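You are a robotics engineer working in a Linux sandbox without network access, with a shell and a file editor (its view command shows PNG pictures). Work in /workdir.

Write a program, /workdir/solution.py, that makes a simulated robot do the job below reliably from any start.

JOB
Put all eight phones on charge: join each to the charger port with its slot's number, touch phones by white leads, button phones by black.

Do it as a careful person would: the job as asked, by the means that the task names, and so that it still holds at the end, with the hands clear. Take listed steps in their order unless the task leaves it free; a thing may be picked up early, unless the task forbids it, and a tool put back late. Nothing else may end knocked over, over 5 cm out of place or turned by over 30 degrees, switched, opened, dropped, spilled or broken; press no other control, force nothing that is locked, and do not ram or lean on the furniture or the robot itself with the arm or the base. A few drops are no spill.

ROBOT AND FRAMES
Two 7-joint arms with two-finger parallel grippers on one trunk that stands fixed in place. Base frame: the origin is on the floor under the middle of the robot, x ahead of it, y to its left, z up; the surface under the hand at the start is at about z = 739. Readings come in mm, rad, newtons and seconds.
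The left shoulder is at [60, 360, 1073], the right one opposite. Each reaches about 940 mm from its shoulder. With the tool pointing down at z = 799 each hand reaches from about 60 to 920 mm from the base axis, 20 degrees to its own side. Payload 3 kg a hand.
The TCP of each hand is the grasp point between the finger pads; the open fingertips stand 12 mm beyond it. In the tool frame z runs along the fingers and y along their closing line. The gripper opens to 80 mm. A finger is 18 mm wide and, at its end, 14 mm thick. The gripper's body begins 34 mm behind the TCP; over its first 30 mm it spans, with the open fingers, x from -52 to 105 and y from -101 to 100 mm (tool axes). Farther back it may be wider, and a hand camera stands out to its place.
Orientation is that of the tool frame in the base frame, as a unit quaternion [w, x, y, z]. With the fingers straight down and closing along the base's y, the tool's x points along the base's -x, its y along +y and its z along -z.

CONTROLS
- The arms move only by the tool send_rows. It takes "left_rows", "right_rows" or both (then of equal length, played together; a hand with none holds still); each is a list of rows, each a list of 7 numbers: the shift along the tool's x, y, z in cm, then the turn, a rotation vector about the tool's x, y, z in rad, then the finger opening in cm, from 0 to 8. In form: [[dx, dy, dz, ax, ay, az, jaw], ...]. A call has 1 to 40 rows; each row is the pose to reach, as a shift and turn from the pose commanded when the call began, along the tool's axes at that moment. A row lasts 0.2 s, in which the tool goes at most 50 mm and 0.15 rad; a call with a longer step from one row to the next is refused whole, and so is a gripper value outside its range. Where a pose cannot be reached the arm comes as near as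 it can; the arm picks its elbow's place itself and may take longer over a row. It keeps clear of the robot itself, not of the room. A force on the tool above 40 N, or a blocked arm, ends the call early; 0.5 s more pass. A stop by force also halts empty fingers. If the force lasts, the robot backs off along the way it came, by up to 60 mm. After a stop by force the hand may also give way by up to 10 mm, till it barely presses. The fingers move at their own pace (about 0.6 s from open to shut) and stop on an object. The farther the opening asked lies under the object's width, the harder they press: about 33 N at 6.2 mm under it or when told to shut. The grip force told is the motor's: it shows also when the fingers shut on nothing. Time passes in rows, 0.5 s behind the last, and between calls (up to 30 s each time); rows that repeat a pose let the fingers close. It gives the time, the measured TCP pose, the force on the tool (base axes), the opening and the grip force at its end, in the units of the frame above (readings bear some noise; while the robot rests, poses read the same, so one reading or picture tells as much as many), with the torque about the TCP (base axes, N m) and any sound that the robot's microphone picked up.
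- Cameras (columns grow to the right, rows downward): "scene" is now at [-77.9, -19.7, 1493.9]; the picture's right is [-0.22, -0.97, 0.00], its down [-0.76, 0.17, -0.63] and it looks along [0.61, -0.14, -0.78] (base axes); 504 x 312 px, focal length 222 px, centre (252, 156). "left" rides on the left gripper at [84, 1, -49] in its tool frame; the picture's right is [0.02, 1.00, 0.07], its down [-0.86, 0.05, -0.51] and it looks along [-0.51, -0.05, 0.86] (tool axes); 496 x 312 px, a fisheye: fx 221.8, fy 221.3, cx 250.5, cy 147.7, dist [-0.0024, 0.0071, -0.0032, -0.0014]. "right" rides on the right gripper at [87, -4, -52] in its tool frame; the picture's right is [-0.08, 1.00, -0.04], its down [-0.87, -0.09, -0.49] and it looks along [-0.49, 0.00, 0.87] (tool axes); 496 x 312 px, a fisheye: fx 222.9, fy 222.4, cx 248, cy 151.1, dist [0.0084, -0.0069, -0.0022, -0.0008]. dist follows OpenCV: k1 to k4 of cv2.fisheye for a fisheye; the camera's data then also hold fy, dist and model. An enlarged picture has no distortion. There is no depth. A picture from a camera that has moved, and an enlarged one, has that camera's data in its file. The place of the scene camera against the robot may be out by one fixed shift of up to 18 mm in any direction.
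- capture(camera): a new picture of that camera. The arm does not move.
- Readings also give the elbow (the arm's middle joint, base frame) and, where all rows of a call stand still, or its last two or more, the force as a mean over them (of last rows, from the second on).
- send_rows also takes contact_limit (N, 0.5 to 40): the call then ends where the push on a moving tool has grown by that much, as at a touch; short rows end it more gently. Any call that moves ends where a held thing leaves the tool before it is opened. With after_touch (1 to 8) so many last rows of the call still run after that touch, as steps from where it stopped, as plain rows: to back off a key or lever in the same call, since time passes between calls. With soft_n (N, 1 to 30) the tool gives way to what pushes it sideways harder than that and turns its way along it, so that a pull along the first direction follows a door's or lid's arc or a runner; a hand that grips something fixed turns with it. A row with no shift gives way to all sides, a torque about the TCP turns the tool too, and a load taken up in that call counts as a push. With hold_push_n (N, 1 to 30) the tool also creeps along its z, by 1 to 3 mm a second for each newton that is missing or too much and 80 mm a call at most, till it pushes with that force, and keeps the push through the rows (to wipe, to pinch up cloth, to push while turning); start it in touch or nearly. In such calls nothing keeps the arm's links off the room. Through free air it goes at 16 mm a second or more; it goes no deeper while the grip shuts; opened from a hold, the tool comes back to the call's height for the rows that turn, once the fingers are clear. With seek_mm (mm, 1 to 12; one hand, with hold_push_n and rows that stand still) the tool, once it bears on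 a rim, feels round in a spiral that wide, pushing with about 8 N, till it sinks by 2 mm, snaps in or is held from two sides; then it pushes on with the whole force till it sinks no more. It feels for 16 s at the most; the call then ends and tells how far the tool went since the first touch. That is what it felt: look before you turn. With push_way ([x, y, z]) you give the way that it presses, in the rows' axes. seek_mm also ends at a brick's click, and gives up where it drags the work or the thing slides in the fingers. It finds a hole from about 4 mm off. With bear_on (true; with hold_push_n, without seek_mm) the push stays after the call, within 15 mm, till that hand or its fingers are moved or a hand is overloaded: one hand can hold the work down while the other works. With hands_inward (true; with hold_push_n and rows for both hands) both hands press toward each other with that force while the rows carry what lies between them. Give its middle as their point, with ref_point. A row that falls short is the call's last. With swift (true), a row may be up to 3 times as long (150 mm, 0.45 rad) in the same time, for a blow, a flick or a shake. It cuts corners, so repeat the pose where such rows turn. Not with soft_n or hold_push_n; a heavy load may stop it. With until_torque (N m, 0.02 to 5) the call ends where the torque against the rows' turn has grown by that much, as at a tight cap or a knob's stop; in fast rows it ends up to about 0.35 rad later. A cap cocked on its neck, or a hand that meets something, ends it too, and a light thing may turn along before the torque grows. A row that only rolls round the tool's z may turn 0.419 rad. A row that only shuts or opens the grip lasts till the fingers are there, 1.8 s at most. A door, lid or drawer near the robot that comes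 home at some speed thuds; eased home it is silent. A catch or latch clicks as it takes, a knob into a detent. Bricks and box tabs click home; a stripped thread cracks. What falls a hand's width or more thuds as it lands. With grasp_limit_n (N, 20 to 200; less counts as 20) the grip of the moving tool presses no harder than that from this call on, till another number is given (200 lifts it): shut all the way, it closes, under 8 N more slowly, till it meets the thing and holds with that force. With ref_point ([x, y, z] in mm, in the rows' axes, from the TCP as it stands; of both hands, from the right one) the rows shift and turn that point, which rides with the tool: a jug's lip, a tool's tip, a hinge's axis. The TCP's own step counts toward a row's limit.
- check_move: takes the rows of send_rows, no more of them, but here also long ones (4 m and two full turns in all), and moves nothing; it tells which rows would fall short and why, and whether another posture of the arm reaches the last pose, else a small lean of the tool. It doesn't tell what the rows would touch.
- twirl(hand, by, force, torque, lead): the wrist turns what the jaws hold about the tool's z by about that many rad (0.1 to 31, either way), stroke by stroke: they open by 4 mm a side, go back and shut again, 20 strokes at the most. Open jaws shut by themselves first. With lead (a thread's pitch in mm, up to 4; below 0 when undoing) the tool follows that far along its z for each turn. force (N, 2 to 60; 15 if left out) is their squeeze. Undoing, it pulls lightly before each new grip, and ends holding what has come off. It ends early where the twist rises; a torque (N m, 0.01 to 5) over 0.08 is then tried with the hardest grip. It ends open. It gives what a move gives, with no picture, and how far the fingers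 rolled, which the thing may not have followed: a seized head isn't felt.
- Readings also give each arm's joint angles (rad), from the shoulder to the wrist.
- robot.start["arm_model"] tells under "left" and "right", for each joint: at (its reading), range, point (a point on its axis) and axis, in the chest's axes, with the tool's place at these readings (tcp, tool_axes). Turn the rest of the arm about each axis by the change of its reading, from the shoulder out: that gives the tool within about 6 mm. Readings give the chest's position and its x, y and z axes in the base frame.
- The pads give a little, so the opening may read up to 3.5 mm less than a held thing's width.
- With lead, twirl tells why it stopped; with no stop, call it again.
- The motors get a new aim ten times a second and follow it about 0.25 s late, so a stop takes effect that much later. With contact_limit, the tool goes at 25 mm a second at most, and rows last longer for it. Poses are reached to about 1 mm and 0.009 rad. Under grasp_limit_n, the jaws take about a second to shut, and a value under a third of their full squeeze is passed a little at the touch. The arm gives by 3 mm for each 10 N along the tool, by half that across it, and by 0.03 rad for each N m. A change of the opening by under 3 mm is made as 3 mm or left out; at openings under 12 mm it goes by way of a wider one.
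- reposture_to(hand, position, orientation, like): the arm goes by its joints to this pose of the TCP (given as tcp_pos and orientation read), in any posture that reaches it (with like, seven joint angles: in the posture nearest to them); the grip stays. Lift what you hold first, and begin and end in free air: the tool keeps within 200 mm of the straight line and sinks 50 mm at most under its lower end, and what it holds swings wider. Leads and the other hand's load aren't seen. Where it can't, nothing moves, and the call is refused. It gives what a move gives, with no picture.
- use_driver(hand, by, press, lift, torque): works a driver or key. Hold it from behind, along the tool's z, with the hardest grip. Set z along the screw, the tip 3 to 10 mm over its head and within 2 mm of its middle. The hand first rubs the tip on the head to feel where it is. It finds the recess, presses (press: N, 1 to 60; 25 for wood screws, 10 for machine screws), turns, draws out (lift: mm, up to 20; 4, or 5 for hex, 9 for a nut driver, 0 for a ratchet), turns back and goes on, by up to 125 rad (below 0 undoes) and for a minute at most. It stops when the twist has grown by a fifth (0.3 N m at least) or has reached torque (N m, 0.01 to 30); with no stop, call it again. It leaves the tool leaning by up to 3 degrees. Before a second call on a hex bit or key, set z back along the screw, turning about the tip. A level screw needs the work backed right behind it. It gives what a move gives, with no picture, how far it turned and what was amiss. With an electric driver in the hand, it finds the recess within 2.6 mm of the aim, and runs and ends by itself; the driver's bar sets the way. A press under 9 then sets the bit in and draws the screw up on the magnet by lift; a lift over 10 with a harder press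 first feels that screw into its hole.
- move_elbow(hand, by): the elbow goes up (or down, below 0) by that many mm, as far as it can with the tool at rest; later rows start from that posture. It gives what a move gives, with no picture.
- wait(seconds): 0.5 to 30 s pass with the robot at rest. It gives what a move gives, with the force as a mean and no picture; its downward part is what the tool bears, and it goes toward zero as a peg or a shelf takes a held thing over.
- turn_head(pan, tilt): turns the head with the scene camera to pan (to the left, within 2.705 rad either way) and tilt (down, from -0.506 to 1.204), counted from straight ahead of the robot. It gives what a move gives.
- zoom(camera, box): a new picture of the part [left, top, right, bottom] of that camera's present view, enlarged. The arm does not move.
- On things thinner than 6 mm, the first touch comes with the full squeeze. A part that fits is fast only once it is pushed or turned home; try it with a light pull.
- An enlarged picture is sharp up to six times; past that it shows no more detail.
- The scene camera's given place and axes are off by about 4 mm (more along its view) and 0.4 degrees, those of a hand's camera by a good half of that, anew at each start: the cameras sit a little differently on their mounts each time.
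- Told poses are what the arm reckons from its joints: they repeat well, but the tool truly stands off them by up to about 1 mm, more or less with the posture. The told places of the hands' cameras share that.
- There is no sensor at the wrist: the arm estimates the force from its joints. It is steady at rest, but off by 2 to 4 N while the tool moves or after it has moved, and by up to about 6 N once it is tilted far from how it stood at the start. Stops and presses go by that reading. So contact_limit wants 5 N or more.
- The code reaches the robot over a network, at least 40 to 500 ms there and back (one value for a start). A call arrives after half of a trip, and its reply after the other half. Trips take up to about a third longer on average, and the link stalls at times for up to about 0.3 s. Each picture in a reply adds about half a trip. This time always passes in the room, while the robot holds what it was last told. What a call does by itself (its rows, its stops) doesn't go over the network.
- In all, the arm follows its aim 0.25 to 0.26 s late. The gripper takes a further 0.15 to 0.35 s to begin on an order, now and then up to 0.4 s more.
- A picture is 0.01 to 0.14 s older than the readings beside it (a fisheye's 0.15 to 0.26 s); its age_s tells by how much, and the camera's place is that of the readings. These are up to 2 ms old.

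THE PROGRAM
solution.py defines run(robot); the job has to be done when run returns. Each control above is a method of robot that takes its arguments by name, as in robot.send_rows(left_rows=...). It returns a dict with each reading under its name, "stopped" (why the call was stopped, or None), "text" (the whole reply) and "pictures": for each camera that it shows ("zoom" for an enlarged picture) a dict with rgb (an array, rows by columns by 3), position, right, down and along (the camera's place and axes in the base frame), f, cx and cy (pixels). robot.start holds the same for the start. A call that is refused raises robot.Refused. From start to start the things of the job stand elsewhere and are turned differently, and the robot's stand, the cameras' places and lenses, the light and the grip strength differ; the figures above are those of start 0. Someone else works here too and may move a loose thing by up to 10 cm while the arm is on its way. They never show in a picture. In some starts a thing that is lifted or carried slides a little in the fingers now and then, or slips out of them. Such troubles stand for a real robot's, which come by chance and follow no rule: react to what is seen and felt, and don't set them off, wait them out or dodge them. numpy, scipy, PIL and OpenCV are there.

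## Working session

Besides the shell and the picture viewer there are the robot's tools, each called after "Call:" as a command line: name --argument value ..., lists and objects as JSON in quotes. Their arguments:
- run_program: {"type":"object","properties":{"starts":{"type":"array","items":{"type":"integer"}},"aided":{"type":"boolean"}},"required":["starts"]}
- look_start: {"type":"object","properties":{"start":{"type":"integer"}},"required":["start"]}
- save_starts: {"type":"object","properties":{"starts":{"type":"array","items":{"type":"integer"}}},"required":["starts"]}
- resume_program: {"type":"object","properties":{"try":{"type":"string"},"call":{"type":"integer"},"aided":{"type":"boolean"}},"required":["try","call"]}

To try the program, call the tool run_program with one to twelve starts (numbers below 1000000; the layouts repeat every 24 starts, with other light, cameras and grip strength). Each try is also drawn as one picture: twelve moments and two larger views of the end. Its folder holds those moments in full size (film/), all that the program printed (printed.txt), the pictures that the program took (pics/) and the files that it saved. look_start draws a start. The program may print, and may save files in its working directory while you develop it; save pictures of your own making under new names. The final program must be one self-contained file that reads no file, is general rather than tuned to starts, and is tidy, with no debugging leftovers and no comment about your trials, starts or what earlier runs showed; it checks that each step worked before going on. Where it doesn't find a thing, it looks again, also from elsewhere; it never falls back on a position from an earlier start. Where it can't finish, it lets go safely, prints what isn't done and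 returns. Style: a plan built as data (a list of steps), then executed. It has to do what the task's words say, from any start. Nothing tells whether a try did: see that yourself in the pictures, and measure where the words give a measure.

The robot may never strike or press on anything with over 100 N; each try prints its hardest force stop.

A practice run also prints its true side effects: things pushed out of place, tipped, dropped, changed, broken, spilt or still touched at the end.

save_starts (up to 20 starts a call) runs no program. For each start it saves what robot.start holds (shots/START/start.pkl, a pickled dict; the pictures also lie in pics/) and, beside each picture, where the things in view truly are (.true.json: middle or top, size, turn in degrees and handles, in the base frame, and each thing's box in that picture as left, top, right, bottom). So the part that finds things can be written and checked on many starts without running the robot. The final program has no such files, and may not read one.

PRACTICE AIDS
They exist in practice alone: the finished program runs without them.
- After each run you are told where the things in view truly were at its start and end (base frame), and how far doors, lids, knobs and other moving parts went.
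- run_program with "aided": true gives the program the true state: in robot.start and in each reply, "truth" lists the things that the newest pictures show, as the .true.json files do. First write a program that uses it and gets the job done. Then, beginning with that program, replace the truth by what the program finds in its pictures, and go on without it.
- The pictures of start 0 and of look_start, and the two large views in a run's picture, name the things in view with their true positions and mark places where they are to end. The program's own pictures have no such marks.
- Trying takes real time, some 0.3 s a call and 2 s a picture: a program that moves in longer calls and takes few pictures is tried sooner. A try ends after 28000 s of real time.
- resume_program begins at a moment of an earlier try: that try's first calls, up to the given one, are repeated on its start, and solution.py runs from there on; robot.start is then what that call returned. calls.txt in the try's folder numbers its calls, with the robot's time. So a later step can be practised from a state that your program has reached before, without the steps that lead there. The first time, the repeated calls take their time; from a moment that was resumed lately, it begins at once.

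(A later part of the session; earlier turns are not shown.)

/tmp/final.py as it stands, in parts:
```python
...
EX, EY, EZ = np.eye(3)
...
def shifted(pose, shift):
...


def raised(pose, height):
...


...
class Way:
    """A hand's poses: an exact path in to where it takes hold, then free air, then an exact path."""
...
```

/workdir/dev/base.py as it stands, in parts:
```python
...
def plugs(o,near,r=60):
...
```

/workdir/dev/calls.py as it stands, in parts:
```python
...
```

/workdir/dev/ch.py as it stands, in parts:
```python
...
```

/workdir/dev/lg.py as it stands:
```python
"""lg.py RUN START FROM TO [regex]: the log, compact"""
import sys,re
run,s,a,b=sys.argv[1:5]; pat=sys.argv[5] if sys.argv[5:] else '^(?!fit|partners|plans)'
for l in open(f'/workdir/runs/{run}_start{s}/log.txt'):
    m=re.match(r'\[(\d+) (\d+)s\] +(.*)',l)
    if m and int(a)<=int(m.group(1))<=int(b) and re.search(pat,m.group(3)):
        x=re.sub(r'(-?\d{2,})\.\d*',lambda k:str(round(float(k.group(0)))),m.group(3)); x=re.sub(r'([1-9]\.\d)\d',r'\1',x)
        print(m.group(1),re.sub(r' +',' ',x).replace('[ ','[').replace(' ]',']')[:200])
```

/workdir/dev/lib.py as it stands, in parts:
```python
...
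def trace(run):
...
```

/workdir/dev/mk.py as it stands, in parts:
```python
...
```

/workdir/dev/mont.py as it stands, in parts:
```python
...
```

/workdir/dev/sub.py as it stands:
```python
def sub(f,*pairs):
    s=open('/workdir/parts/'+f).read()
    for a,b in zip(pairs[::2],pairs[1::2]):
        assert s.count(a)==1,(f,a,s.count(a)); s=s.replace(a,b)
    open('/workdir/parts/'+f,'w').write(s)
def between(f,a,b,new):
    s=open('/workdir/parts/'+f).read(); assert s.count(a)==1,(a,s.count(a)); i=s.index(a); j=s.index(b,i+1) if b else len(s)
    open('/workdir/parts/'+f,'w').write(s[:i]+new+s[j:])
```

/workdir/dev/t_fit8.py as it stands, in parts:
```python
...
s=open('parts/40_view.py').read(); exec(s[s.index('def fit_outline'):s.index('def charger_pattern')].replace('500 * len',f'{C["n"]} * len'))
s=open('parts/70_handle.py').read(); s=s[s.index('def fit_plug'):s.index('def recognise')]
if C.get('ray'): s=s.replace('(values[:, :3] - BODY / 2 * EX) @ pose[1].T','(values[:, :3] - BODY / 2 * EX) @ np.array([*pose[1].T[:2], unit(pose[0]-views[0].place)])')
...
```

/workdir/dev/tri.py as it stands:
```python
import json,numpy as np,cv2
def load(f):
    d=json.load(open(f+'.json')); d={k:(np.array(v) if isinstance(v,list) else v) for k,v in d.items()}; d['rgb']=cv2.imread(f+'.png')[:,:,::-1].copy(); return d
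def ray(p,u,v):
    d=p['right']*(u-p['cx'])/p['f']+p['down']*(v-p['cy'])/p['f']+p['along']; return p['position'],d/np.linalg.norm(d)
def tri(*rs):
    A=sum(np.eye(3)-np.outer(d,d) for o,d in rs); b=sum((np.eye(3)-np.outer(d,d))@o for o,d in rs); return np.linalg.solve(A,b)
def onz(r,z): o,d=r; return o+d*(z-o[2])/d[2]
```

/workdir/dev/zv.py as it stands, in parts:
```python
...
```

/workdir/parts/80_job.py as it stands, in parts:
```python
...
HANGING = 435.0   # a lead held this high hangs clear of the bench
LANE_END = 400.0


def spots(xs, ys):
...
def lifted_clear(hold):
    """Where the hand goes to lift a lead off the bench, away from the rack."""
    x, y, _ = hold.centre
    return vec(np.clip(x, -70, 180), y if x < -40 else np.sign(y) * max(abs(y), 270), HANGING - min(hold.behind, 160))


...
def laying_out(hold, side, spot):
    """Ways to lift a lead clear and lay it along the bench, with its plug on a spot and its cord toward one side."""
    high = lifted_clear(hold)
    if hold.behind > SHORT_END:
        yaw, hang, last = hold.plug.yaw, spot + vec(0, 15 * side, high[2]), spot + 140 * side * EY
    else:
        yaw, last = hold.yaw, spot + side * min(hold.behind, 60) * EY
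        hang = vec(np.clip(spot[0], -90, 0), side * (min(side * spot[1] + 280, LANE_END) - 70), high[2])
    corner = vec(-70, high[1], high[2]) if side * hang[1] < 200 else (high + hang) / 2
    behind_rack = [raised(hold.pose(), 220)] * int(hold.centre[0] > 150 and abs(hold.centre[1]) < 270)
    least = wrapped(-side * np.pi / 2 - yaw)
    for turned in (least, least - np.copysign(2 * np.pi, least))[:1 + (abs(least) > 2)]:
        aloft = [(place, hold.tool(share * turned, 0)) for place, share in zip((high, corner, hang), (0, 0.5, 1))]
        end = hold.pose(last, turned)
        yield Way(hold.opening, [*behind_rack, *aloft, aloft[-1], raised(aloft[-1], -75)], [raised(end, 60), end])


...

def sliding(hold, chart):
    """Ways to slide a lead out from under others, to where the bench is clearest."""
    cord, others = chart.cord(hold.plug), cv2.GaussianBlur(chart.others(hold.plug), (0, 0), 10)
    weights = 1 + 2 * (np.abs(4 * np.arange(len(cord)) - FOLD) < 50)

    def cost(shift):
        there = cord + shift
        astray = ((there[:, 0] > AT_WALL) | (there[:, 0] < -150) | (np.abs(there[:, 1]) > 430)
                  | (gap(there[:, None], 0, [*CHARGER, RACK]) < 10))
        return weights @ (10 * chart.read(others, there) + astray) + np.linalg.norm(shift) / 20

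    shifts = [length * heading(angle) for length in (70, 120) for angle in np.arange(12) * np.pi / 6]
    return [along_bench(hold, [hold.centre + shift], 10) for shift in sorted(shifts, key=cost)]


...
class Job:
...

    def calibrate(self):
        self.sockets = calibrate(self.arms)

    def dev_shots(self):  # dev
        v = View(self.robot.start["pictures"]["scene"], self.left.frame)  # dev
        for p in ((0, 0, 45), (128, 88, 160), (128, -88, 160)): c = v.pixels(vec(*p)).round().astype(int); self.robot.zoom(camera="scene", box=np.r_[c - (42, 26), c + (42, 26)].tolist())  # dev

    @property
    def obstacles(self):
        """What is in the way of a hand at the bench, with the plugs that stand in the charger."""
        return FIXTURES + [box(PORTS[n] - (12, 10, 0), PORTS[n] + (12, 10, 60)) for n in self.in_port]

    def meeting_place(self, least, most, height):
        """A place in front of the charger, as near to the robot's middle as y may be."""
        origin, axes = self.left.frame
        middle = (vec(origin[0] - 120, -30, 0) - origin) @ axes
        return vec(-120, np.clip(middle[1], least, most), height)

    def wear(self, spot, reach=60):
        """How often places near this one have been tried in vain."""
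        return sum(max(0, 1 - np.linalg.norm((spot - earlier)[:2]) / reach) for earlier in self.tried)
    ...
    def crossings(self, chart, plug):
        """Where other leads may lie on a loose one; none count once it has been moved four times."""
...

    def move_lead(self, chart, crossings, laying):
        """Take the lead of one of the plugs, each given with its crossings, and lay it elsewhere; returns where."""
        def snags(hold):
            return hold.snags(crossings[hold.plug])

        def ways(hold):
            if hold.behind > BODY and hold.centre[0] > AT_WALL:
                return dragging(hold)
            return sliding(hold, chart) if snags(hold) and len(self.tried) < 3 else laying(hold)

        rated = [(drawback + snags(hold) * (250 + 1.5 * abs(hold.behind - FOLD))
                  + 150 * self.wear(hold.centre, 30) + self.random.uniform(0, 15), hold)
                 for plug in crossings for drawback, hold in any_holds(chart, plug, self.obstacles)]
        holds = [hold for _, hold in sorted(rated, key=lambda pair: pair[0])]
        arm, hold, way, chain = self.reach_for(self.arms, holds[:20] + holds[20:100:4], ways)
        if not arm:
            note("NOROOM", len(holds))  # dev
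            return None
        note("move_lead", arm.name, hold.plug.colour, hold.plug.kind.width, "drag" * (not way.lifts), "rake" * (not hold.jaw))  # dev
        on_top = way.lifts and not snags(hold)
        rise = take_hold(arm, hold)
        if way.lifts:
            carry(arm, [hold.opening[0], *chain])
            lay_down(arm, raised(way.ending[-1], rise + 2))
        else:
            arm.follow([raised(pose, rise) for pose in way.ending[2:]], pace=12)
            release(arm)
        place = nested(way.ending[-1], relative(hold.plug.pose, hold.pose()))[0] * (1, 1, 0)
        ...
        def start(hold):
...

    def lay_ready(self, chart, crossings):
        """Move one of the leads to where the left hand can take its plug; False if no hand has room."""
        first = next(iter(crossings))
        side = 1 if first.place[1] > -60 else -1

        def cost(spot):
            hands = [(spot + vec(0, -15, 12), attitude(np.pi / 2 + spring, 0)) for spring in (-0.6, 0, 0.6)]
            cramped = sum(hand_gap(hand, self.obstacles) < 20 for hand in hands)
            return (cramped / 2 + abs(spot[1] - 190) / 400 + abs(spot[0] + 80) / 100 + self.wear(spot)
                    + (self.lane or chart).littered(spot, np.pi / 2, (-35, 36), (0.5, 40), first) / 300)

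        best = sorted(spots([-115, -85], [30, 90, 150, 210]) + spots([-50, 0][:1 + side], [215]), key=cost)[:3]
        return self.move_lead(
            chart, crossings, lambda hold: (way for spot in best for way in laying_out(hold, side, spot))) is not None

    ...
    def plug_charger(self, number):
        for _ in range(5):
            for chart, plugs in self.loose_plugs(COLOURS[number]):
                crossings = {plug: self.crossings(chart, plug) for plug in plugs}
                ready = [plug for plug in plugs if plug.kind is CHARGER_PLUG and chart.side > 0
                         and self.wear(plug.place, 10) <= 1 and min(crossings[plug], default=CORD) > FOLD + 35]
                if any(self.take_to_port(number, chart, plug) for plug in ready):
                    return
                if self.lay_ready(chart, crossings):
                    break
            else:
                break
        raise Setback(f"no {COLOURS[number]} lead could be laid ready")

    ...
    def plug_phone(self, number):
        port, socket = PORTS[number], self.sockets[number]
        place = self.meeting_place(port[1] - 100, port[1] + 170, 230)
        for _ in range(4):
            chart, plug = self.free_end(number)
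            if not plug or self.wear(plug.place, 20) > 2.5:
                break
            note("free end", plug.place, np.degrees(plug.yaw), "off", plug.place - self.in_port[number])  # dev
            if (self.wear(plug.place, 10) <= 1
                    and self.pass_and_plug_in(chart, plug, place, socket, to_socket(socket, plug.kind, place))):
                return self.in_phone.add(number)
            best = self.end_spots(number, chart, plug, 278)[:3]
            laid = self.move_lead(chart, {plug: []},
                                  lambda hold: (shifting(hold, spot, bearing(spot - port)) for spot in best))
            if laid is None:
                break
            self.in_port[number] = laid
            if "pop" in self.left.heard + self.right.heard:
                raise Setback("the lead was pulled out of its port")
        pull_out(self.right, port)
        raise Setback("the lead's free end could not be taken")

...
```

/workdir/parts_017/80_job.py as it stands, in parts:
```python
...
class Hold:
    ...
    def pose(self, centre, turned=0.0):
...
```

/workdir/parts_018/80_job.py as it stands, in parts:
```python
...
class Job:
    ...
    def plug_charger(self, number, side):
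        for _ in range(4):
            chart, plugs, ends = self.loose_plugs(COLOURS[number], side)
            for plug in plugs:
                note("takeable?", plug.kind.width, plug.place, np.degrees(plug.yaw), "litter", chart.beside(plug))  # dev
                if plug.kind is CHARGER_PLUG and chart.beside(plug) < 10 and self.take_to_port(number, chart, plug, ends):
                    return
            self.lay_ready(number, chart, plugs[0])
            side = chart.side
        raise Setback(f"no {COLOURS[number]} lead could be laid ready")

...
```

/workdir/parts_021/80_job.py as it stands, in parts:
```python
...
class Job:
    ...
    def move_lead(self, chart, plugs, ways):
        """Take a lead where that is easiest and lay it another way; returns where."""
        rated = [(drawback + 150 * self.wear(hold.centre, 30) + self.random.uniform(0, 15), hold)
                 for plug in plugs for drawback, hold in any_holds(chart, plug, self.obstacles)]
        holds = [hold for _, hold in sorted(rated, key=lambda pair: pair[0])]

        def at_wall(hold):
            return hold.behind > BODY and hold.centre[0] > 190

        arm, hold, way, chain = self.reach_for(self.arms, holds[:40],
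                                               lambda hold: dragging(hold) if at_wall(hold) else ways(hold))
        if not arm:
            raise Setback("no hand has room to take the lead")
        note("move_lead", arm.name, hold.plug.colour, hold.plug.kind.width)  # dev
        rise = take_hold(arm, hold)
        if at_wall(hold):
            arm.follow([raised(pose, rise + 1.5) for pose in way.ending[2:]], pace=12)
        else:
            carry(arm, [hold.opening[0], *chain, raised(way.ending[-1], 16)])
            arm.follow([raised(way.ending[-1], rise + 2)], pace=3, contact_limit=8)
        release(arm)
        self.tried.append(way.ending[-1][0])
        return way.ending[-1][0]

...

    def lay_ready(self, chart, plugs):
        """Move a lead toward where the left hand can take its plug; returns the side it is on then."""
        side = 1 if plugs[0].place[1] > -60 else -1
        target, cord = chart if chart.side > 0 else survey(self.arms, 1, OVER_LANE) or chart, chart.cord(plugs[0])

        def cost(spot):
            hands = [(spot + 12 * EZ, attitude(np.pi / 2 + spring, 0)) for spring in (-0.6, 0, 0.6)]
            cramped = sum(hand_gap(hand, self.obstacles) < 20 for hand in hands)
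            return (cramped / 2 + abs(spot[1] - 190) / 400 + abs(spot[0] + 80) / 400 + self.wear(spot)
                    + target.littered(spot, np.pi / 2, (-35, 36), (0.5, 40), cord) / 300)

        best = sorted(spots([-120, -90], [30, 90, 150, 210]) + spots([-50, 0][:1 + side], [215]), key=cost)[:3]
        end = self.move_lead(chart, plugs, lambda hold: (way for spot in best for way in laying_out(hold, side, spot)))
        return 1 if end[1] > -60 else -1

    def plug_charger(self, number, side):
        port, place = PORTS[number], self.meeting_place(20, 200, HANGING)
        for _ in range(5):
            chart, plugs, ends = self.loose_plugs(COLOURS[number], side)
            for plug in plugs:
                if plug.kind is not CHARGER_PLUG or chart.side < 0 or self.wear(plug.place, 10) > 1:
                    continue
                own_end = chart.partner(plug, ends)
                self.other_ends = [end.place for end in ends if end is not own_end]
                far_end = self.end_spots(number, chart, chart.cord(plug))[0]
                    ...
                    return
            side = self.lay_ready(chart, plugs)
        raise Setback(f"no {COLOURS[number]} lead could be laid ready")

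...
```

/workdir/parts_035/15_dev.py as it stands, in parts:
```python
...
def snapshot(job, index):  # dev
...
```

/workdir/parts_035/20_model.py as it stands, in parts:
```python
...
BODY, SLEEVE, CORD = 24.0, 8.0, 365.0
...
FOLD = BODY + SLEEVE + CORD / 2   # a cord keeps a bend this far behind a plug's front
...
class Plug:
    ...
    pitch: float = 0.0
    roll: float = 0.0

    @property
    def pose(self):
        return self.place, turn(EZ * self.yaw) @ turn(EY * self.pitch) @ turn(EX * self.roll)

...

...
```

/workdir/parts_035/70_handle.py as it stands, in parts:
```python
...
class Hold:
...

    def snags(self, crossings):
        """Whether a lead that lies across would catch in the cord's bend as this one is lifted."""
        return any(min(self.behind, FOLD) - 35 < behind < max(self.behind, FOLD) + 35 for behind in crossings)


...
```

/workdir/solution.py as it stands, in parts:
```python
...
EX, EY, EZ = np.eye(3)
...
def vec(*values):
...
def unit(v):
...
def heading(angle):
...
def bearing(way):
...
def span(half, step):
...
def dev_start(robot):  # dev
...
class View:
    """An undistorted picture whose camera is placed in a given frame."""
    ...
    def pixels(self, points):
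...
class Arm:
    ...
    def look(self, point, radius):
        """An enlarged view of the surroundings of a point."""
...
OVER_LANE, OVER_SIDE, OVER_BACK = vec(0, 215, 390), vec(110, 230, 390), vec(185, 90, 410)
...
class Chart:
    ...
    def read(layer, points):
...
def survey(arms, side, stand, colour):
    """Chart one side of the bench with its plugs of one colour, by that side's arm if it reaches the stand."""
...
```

View /workdir/pics/a.png

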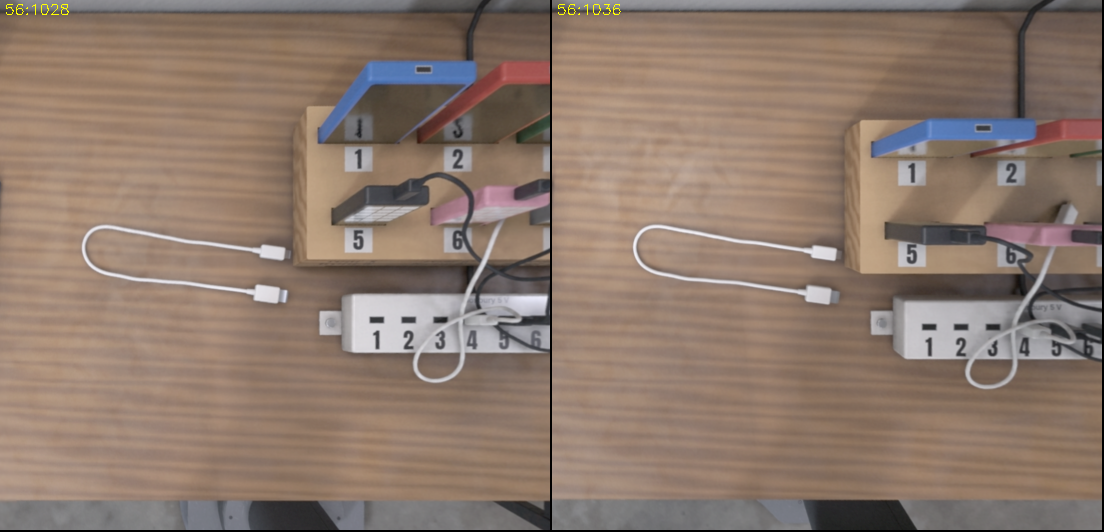

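```bash
cd /workdir && cat > /tmp/e.py <<'EOF'
exec(open('/workdir/dev/sub.py').read())
sub('20_model.py','''    roll: float = 0.0

''','''    roll: float = 0.0
    crossings: tuple = ()   # how far behind it other leads lie on its cord

''')
sub('70_handle.py','''    def snags(self, crossings):
        """Whether a lead that lies across would catch in the cord's bend as this one is lifted."""
        return any(min(self.behind, FOLD) - 35 < behind < max(self.behind, FOLD) + 35 for behind in crossings)
''','''    @property
    def snags(self):
        """Whether a lead that lies across would catch in the cord's bend as this one is lifted."""
        first, last = sorted([self.behind, FOLD])
        return any(first - 35 < behind < last + 35 for behind in self.plug.crossings)
''')
sub('80_job.py','''    """Where the hand goes to lift a lead off the bench, away from the rack."""
    x, y, _ = hold.centre
''','''    """Where the hand lifts a lead off the bench: away from the rack, and from the edges if another may fall off it."""
    x, y = (70, np.copysign(300, hold.centre[1])) if hold.snags else hold.centre[:2]
''',
'''def sliding(hold, chart):
    """Ways to slide a lead out from under others, to where the bench is clearest."""
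    cord, others = chart.cord(hold.plug), cv2.GaussianBlur(chart.others(hold.plug), (0, 0), 10)
    weights = 1 + 2 * (np.abs(4 * np.arange(len(cord)) - FOLD) < 50)
''','''def sliding(hold, chart, hooked):
    """Ways to slide a lead out from under others, to where the bench is clearest; bend first if it is hooked in."""
    cord, others = chart.cord(hold.plug), cv2.GaussianBlur(chart.others(hold.plug), (0, 0), 10)
    weights = 1 + 2 * (np.abs(4 * np.arange(len(cord)) - FOLD) < 50)
    outward = unit((-1, 2, -1) @ cord[int(FOLD / 4) + np.array([-18, 0, 18])])
''',
'''    shifts = [length * heading(angle) for length in (70, 120) for angle in np.arange(12) * np.pi / 6]
''','''    angles = bearing(outward) + (span(0.5, 0.25) if hooked else np.arange(12) * np.pi / 6)
    shifts = [length * heading(angle) for length in (75, 120) for angle in angles]
''',
'''    def move_lead(self, chart, crossings, laying):
        """Take the lead of one of the plugs, each given with its crossings, and lay it elsewhere; returns where."""
        def snags(hold):
            return hold.snags(crossings[hold.plug])

''','''    def move_lead(self, chart, plugs, laying):
        """Take the lead of one of the plugs and lay it elsewhere; returns where."""
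''',
'''            return sliding(hold, chart) if snags(hold) and len(self.tried) < 3 else laying(hold)
''','''            return sliding(hold, chart, bool(self.tried)) if hold.snags and len(self.tried) < 5 else laying(hold)
''',
'drawback + snags(hold) * (250','drawback + hold.snags * (250',
'for plug in crossings for drawback','for plug in plugs for drawback',
'way.lifts and not snags(hold)','way.lifts and not hold.snags',
'def lay_ready(self, chart, crossings):','def lay_ready(self, chart, plugs):',
'''        first = next(iter(crossings))
        side = 1 if first.place[1] > -60 else -1
''','''        side = 1 if plugs[0].place[1] > -60 else -1
''',
'(0.5, 40), first) / 300)','(0.5, 40), plugs[0]) / 300)',
'chart, crossings, lambda hold','chart, plugs, lambda hold',
'''                crossings = {plug: self.crossings(chart, plug) for plug in plugs}
''','''                for plug in plugs:
                    plug.crossings = self.crossings(chart, plug)
''',
'min(crossings[plug], default=CORD)','min(plug.crossings, default=CORD)',
'self.lay_ready(chart, crossings)','self.lay_ready(chart, plugs)',
'''self.move_lead(chart, {plug: []},''','''self.move_lead(chart, [plug],''')
EOF
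python /tmp/e.py; cat > dev/x_link.py <<'EOF'
def run(robot):
    robot, job, first = dev_start(robot)
    job.index = first
    v = View(robot.start["pictures"]["scene"], job.left.frame)
    c = v.pixels(vec(20, -300, 100)).round().astype(int)
    R = job.right
    f = R.swing
    def g(q):
        r = f(q)
        if R.jaw == 0: robot.zoom(camera="scene", box=np.r_[c - (84, 52), c + (84, 52)].clip(0, (504, 312, 504, 312)).tolist()); R.look(R.position - 150 * EZ, 300)
        return r
    R.swing = g
    def stop(*a): raise KeyboardInterrupt
    job.take_to_port = stop
    try: job.plug_charger(5)
    except KeyboardInterrupt: survey(job.arms, -1, OVER_LANE, "white")
EOF
python dev/mk.py 035_start66 597 dev/x_link.py; python dev/chk.py solution.py | grep undefined; cat /tmp/hyp.log; ls -la /tmp/hyp2.pkl
```

```text
state 597
ls: cannot access '/tmp/hyp2.pkl': No such file or directory
```

Call:
resume_program --try "035_start66" --call 597

```text
start 66: the program ran to its end; ended at 1129 s after 193 calls; force stops 0; side effects: none; picture: runs/036_start66/film.png
truly, at the start (base frame, mm): charging lead middle [626.0, 145.0, 742.0]; charger plug middle [586.0, 41.0, 745.0], turned 170.0 degrees; phone plug middle [628.0, 35.0, 744.0], turned 170.0 degrees; charging lead middle [780.0, 42.0, 742.0]; charging lead middle [551.0, -495.0, 743.0]; charger plug middle [559.0, -379.0, 745.0], turned -13.0 degrees; phone plug middle [600.0, -403.0, 744.0], turned -8.0 degrees; charging lead middle [716.0, -438.0, 742.0]; charging lead middle [462.0, 158.0, 743.0]; charger plug middle [412.0, 59.0, 745.0], turned 164.0 degrees; phone plug middle [451.0, 45.0, 745.0], turned 164.0 degrees; charging lead middle [470.0, 60.0, 743.0]; charger plug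 middle [425.0, -42.0, 745.0], turned -164.0 degrees; phone plug middle [466.0, -33.0, 745.0], turned -164.0 degrees; charging lead middle [343.0, -453.0, 742.0]; charger plug middle [372.0, -346.0, 745.0], turned -26.0 degrees
truly, at the end (base frame, mm): charging lead middle [626.0, 145.0, 742.0]; charger plug middle [586.0, 41.0, 745.0], turned 170.0 degrees; phone plug middle [628.0, 35.0, 744.0], turned 170.0 degrees; charging lead middle [780.0, 42.0, 742.0]; charging lead middle [474.0, -199.0, 751.0]; charger plug middle [454.0, -296.0, 745.0], turned 8.0 degrees; phone plug middle [490.0, -314.0, 774.0], turned 2.0 degrees; charging lead middle [716.0, -438.0, 742.0]; charger plug middle [750.0, -333.0, 745.0], turned -29.0 degrees; phone plug middle [787.0, -354.0, 744.0], turned -29.0 degrees; charging lead middle [524.0, -308.0, 853.0]; charger plug middle [523.0, -283.0, 782.0], turned -94.0 degrees; phone plug middle [613.0, -317.0, 876.0], turned 84.0 degrees; charging lead middle [582.0, -230.0, 840.0]; charger plug middle [526.0, -253.0, 782.0], turned -94.0 degrees; phone plug middle [620.0, -229.0, 876.0], turned 85.0 degrees
```

```bash
cd /workdir; python dev/lg.py 036 66 597 900 '^(reach|CROSS|HEARD|SETB|move|closed)' | cut -c1-120; ls runs/036_start66/chart* | cut -c18- | tr '\n' ' '; python dev/ch.py 036 4 0.7 66:$(ls runs/036_start66/chartR* | cut -c24-27 | tr '\n' ',')$(ls runs/036_start66/chartL* | tail -1| cut -c24-27); cat > /tmp/a.py <<'EOF'
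import pickle,numpy as np
np.set_printoptions(precision=1,suppress=True,linewidth=170)
out=pickle.load(open('/tmp/hyp2.pkl','rb')); print(len(out),np.mean([o[-1] for o in out]))
for w in (16,12.5,9.5): print(w,np.percentile([o[3][0][0] for o in out if o[2]==w],[0,5,25,50,100]).round(2).tolist())
rows=[]
for r,c,w,res,found,t in out:
    alt=[x for x in res[1:] if abs(x[1]-res[0][1])>5]
    if alt:
        b=max(alt,key=lambda x:x[0]); rows.append((b[0]-res[0][0],r[-2:],c,w,res[0][0],res[0][1],res[0][2],b[1],b[2]))
for x in sorted(rows,key=lambda x:-x[0])[:14]: print(*[f'{v:.2f}' if isinstance(v,(float,np.floating)) else v for v in x])
EOF
python /tmp/a.py
```

```text
616 CROSSED [-50 -217 4.9] 186 188
619 reach right black 16 [-11 -322 4.9] 112 hold 112 0.00 0 to [-85 -310 22]
619 move_lead right black 16 drag 
624 closed right None 1.6 37 [-2.0 -0.76 1.1]
648 CROSSED [-89 -199 6.9] 187 189
650 reach right black 16 [-88 -210 6.9] 96 hold 11 3.1 0 to [-37 -264 22]
650 move_lead right black 16 drag 
660 closed right None 15 37 [-2.7 0.39 0.3]
684 CROSSED [-41 -249 6.1] 188 190
686 reach right black 16 [-24 -351 6.1] 111 hold 104 3.1 0 to [87 -398 22]
686 move_lead right black 16 drag 
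691 closed right None 1.6 37 [-1.8 0.26 0.2]
713 CROSSED [29 -315 6.3] 148 151
715 reach right black 16 [162 -441 6.3] -102 hold 216 3.3 0 to [-85 10 12]
715 move_lead right black 16 
720 closed right None 1.8 37 [-3.0 0.37 0.4]
chartL0604.png chartL0637.png chartL0672.png chartL0704.png chartL0778.png chartR0611.png chartR0645.png chartR0681.png chartR0711.png chartR0788.png 194 5.479622861773698
16 [0.56, 0.63, 0.72, 0.77, 0.87]
12.5 [0.47, 0.58, 0.63, 0.68, 0.78]
9.5 [0.66, 0.7, 0.79, 0.82, 0.9]
0.16 64 585 9.50 0.66 -3.22 [-0.7  0.9 -8.1] 25.95 [1.5 1.  4. ]
0.11 71 820 9.50 0.66 1.22 [ 1.1 -0.3 -2.4] 15.33 [ 2.4 -0.3  0.1]
0.07 70 493 16 0.73 9.48 [-0.6 -0.8 -0.3] 18.33 [ 0.4 -1.1  2. ]
0.07 50 956 12.50 0.69 -0.98 [-0.6 -0.9 -1.2] -21.57 [ 1.7 -0.5 -9.7]
0.03 62 1389 16 0.56 -0.36 [ 2.2  0.9 -3.2] -6.85 [ 2.4  1.  -4.7]
0.01 62 1687 12.50 0.66 2.81 [0.8 0.8 2.1] -17.02 [ 1.6  0.8 -0.4]
0.01 69 1042 12.50 0.61 -5.05 [ 2.  -0.4 -0.6] -18.82 [ 1.4 -0.3 -3. ]
0.01 65 501 16 0.74 -0.80 [ 1.   0.4 -5.6] 6.35 [ 0.6  0.3 -4.1]
0.01 67 1294 16 0.61 2.10 [ 0.6 -0.1 -1. ] -18.90 [ 1.  -0.  -0.9]
0.00 70 845 9.50 0.69 11.91 [-2.3 -0.5 -3.2] -36.09 [-3.1 -0.4 -1.8]
0.00 64 1547 12.50 0.64 -2.51 [0.5 0.2 1.6] 4.46 [0.1 0.4 2.9]
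0.00 68 1907 12.50 0.72 -0.29 [ 1.4 -0.1  1.3] -8.92 [ 2.  -0.2 -0.6]
0.00 50 1505 16 0.64 -2.45 [-0.  -0.6 -0.4] -13.33 [ 1.1 -0.7 -1.4]
0.00 65 1729 12.50 0.70 -1.13 [ 1.5  0.  -0.5] -7.02 [ 1.9 -0.2 -1.8]
```

View /workdir/pics/a.png

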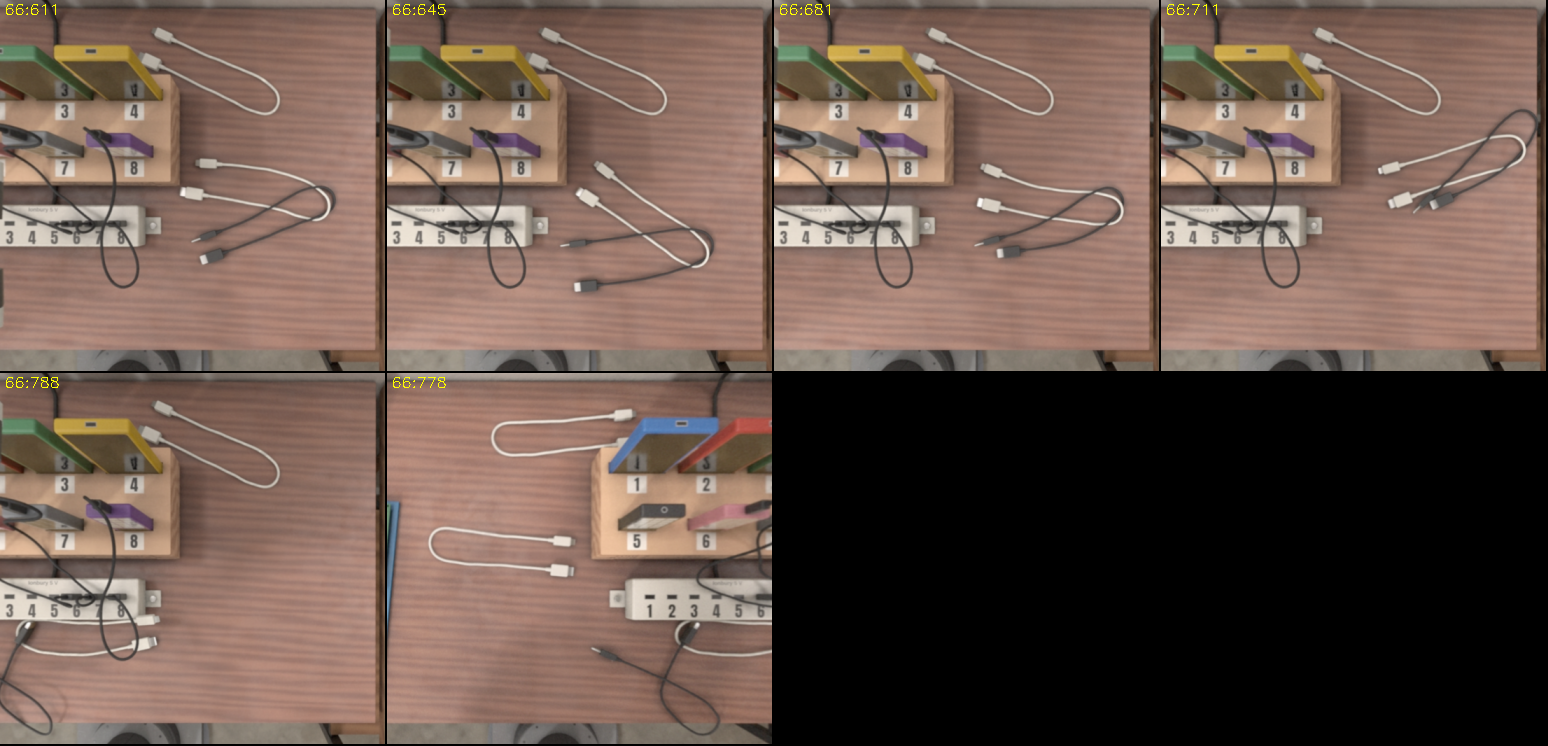

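```bash
cd /workdir && python dev/calls.py 036 66 720 770 | grep -o '[0-9]* rep R \[[^]]*\]' | tr '\n' ';'; python dev/zv.py 036 5 305 66:723,726,729,732,735,724,727,730,733,736,738,741,744,747,750,739,742,745,748,751
```

```text
Traceback (most recent call last):
  File "/workdir/dev/calls.py", line 4, in <module>
    fr=state(run,max(a,45))['arms']['left']['frame']
       ~~~~~^^^^^^^^^^^^^^^
  File "<string>", line 67, in state
ValueError: max() iterable argument is empty
```

View /workdir/pics/a.png

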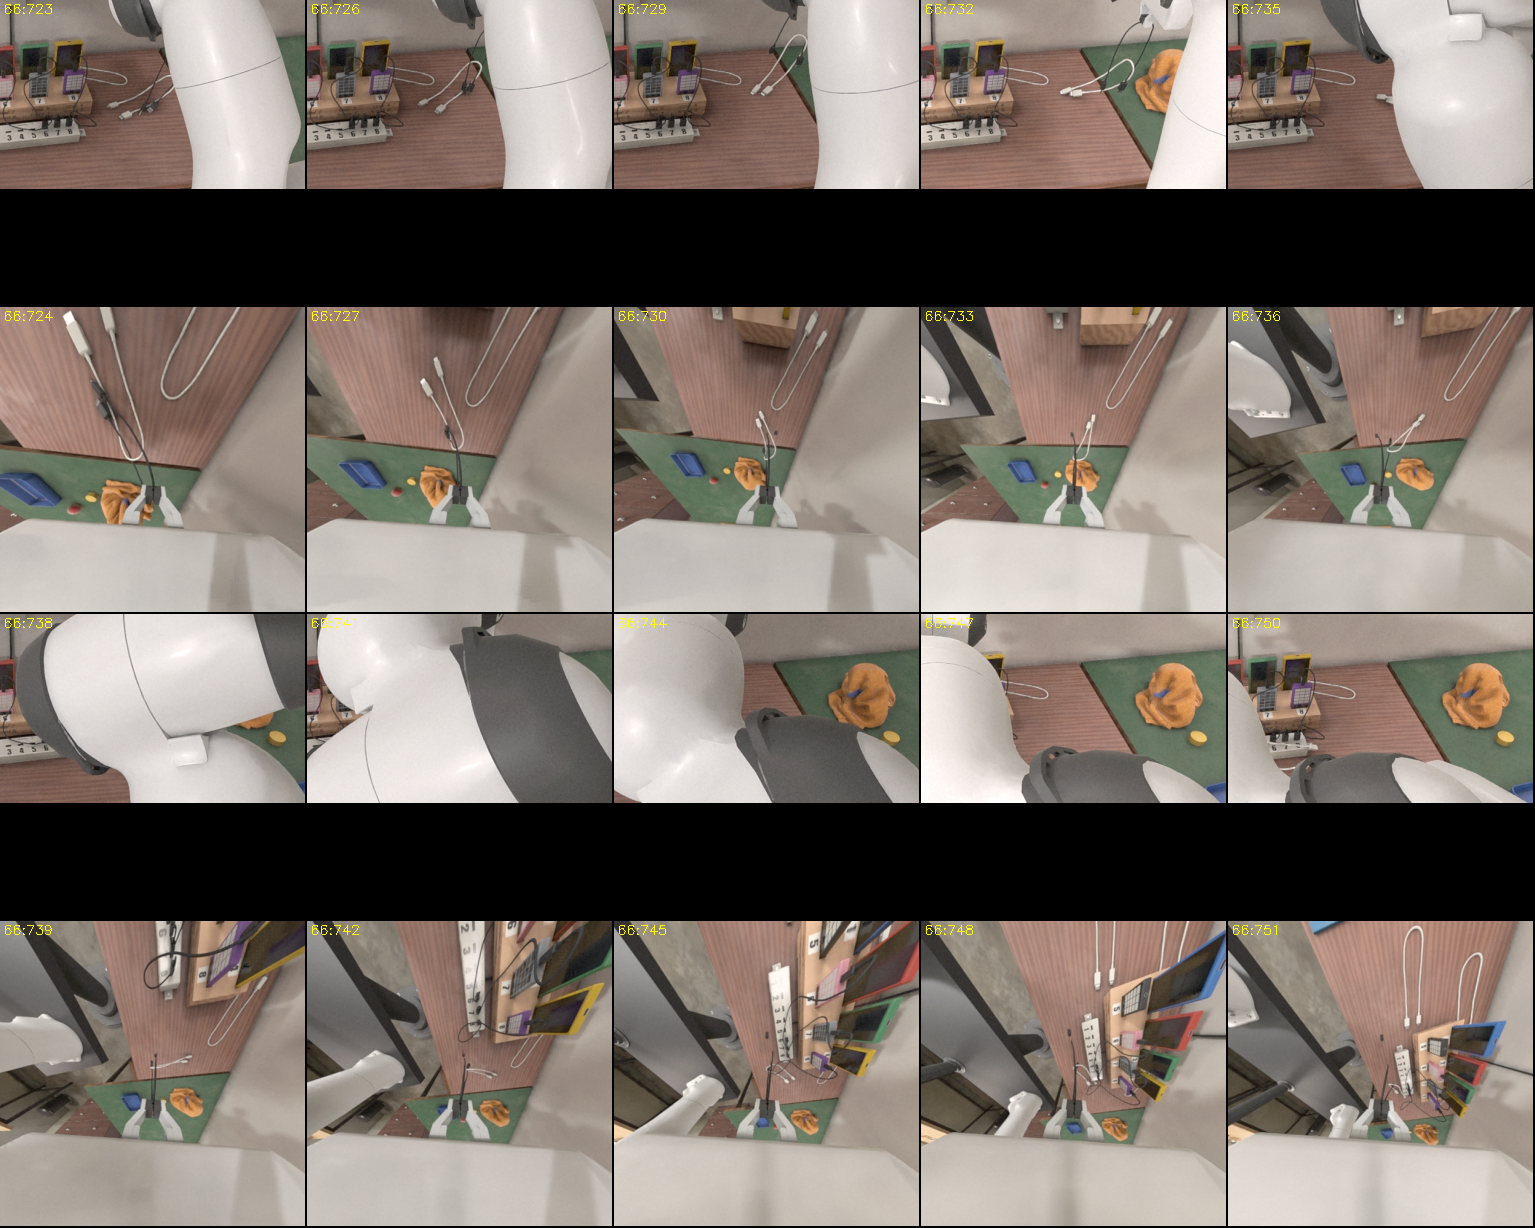

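```bash
cd /workdir && cat > /tmp/e.py <<'EOF'
exec(open('/workdir/dev/sub.py').read())
sub('80_job.py','''    x, y = (70, np.copysign(300, hold.centre[1])) if hold.snags else hold.centre[:2]
''','''    x, y = (70, np.copysign(310, hold.centre[1])) if len(hold.plug.crossings) else hold.centre[:2]
''',
'''        end = hold.pose(last, turned)
        yield Way(hold.opening, [*behind_rack, *aloft, aloft[-1], raised(aloft[-1], -75)], [raised(end, 60), end])
''','''        shedding = [shifted(aloft[0], x * EX) for x in (0, -70, 70, -70, 70) if len(hold.plug.crossings)]
        end = hold.pose(last, turned)
        yield Way(hold.opening, [*behind_rack, *shedding, *aloft, aloft[-1], raised(aloft[-1], -75)],
                  [raised(end, 60), end])
''',
'if hold.snags and len(self.tried) < 5 else','if hold.snags and len(self.tried) < SLIDES else',
'LANE_END = 400.0\n','LANE_END = 400.0\nSLIDES = 0\n')
EOF
python /tmp/e.py; cat > dev/x_link.py <<'EOF'
def run(robot):
    robot, job, first = dev_start(robot)
    job.index = first
    snapshot(job, first)
    v = View(robot.start["pictures"]["scene"], job.left.frame)
    c = v.pixels(vec(60, -300, 100)).round().astype(int)
    R = job.right
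    f = R.swing
    def g(q):
        r = f(q)
        if R.jaw == 0 and R.position[1] < -250: robot.zoom(camera="scene", box=np.r_[c - (60, 60), c + (60, 60)].clip(0, (504, 312, 504, 312)).tolist()); R.look(R.position - 250 * EZ, 200)
        if R.jaw == 0 and R.position[1] > -250: raise KeyboardInterrupt
        return r
    R.swing = g
    chart = survey(job.arms, -1, OVER_LANE, "black")
    for p in chart.chargers: p.crossings = job.crossings(chart, p)
    try: job.lay_ready(chart, chart.chargers)
    except KeyboardInterrupt: pass
EOF
python dev/mk.py 035_start66 597 dev/x_link.py
```

```text
state 597
```

Call:
resume_program --try "035_start66" --call 597

```text
start 66: the program ran to its end; ended at 931 s after 60 calls; force stops 0; side effects: ch lead7 is still touched; picture: runs/037_start66/film.png
truly, at the start (base frame, mm): charging lead middle [626.0, 145.0, 742.0]; charger plug middle [586.0, 41.0, 745.0], turned 170.0 degrees; phone plug middle [628.0, 35.0, 744.0], turned 170.0 degrees; charging lead middle [780.0, 42.0, 742.0]; charging lead middle [551.0, -495.0, 743.0]; charger plug middle [559.0, -379.0, 745.0], turned -13.0 degrees; phone plug middle [600.0, -403.0, 744.0], turned -8.0 degrees; charging lead middle [716.0, -438.0, 742.0]; charging lead middle [462.0, 158.0, 743.0]; charger plug middle [412.0, 59.0, 745.0], turned 164.0 degrees; phone plug middle [451.0, 45.0, 745.0], turned 164.0 degrees; charging lead middle [470.0, 60.0, 743.0]; charger plug middle [425.0, -42.0, 745.0], turned -164.0 degrees; phone plug middle [466.0, -33.0, 745.0], turned -164.0 degrees; charging lead middle [343.0, -453.0, 742.0]; charger plug middle [372.0, -346.0, 745.0], turned -26.0 degrees
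truly, at the end (base frame, mm): charging lead middle [626.0, 145.0, 742.0]; charger plug middle [586.0, 41.0, 745.0], turned 170.0 degrees; phone plug middle [628.0, 35.0, 744.0], turned 170.0 degrees; charging lead middle [780.0, 42.0, 742.0]; phone plug middle [801.0, -66.0, 744.0], turned -180.0 degrees; charging lead middle [673.0, -612.0, 742.0]; charger plug middle [567.0, -657.0, 745.0], turned 106.0 degrees; phone plug middle [565.0, -592.0, 744.0], turned 95.0 degrees; charging lead middle [716.0, -438.0, 742.0]; charging lead middle [523.0, -307.0, 851.0]; charger plug middle [523.0, -283.0, 782.0], turned -94.0 degrees; phone plug middle [610.0, -316.0, 877.0], turned 84.0 degrees; charging lead middle [582.0, -230.0, 840.0]; charger plug middle [526.0, -253.0, 782.0], turned -94.0 degrees; phone plug middle [620.0, -229.0, 876.0], turned 85.0 degrees; charging lead middle [563.0, -170.0, 828.0]
```

```bash
cd /workdir; python dev/lg.py 037 66 597 900 '^(reach|CROSS|HEARD|SETB|move|closed)' | cut -c1-120; python dev/calls.py 037 66 610 770 | grep -o '[0-9]* rep R \[[^]]*\]' | tr '\n' ';'; cat > dev/zl.py <<'EOF'
"""zl.py RUN START FROM COLS SIZE [camera]: all enlarged pictures from a call on"""
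exec(open('/workdir/dev/lib.py').read())
run,s,a=sys.argv[1:4]; z=[(t[2]['camera'],t[0]) for t in trace(f'{run}_start{s}') if t[1]=='zoom' and t[0]>=int(a) and t[2]['camera'] in (sys.argv[6] if sys.argv[6:] else 'leftrightscene')]
os.system(f"python dev/zv.py {run} {sys.argv[4]} {sys.argv[5]} {s}:"+','.join(str(c) for _,c in sorted(z)))
EOF
python dev/zl.py 037 66 620 6 255
```

```text
609 CROSSED [-50 -217 4.9] 185 187
611 reach right black 16 [-9.3 -322 4.9] 113 hold 112 0.00 0 to [-85 150 12]
611 move_lead right black 16 
616 closed right None 1.6 37 [-1.1 0.41 0.3]
610 rep R [-10, -322, 112];618 rep R [-9, -322, 112];621 rep R [31, -316, 218];624 rep R [70, -310, 324];627 rep R [0, -310, 323];630 rep R [70, -310, 323];633 rep R [140, -311, 323];636 rep R [70, -310, 323];639 rep R [1, -310, 323];642 rep R [71, -310, 323];645 rep R [140, -310, 324];648 rep R [70, -310, 323];651 rep R [0, -310, 324];654 rep R [-70, -310, 323];657 rep R [-75, -207, 323];
```

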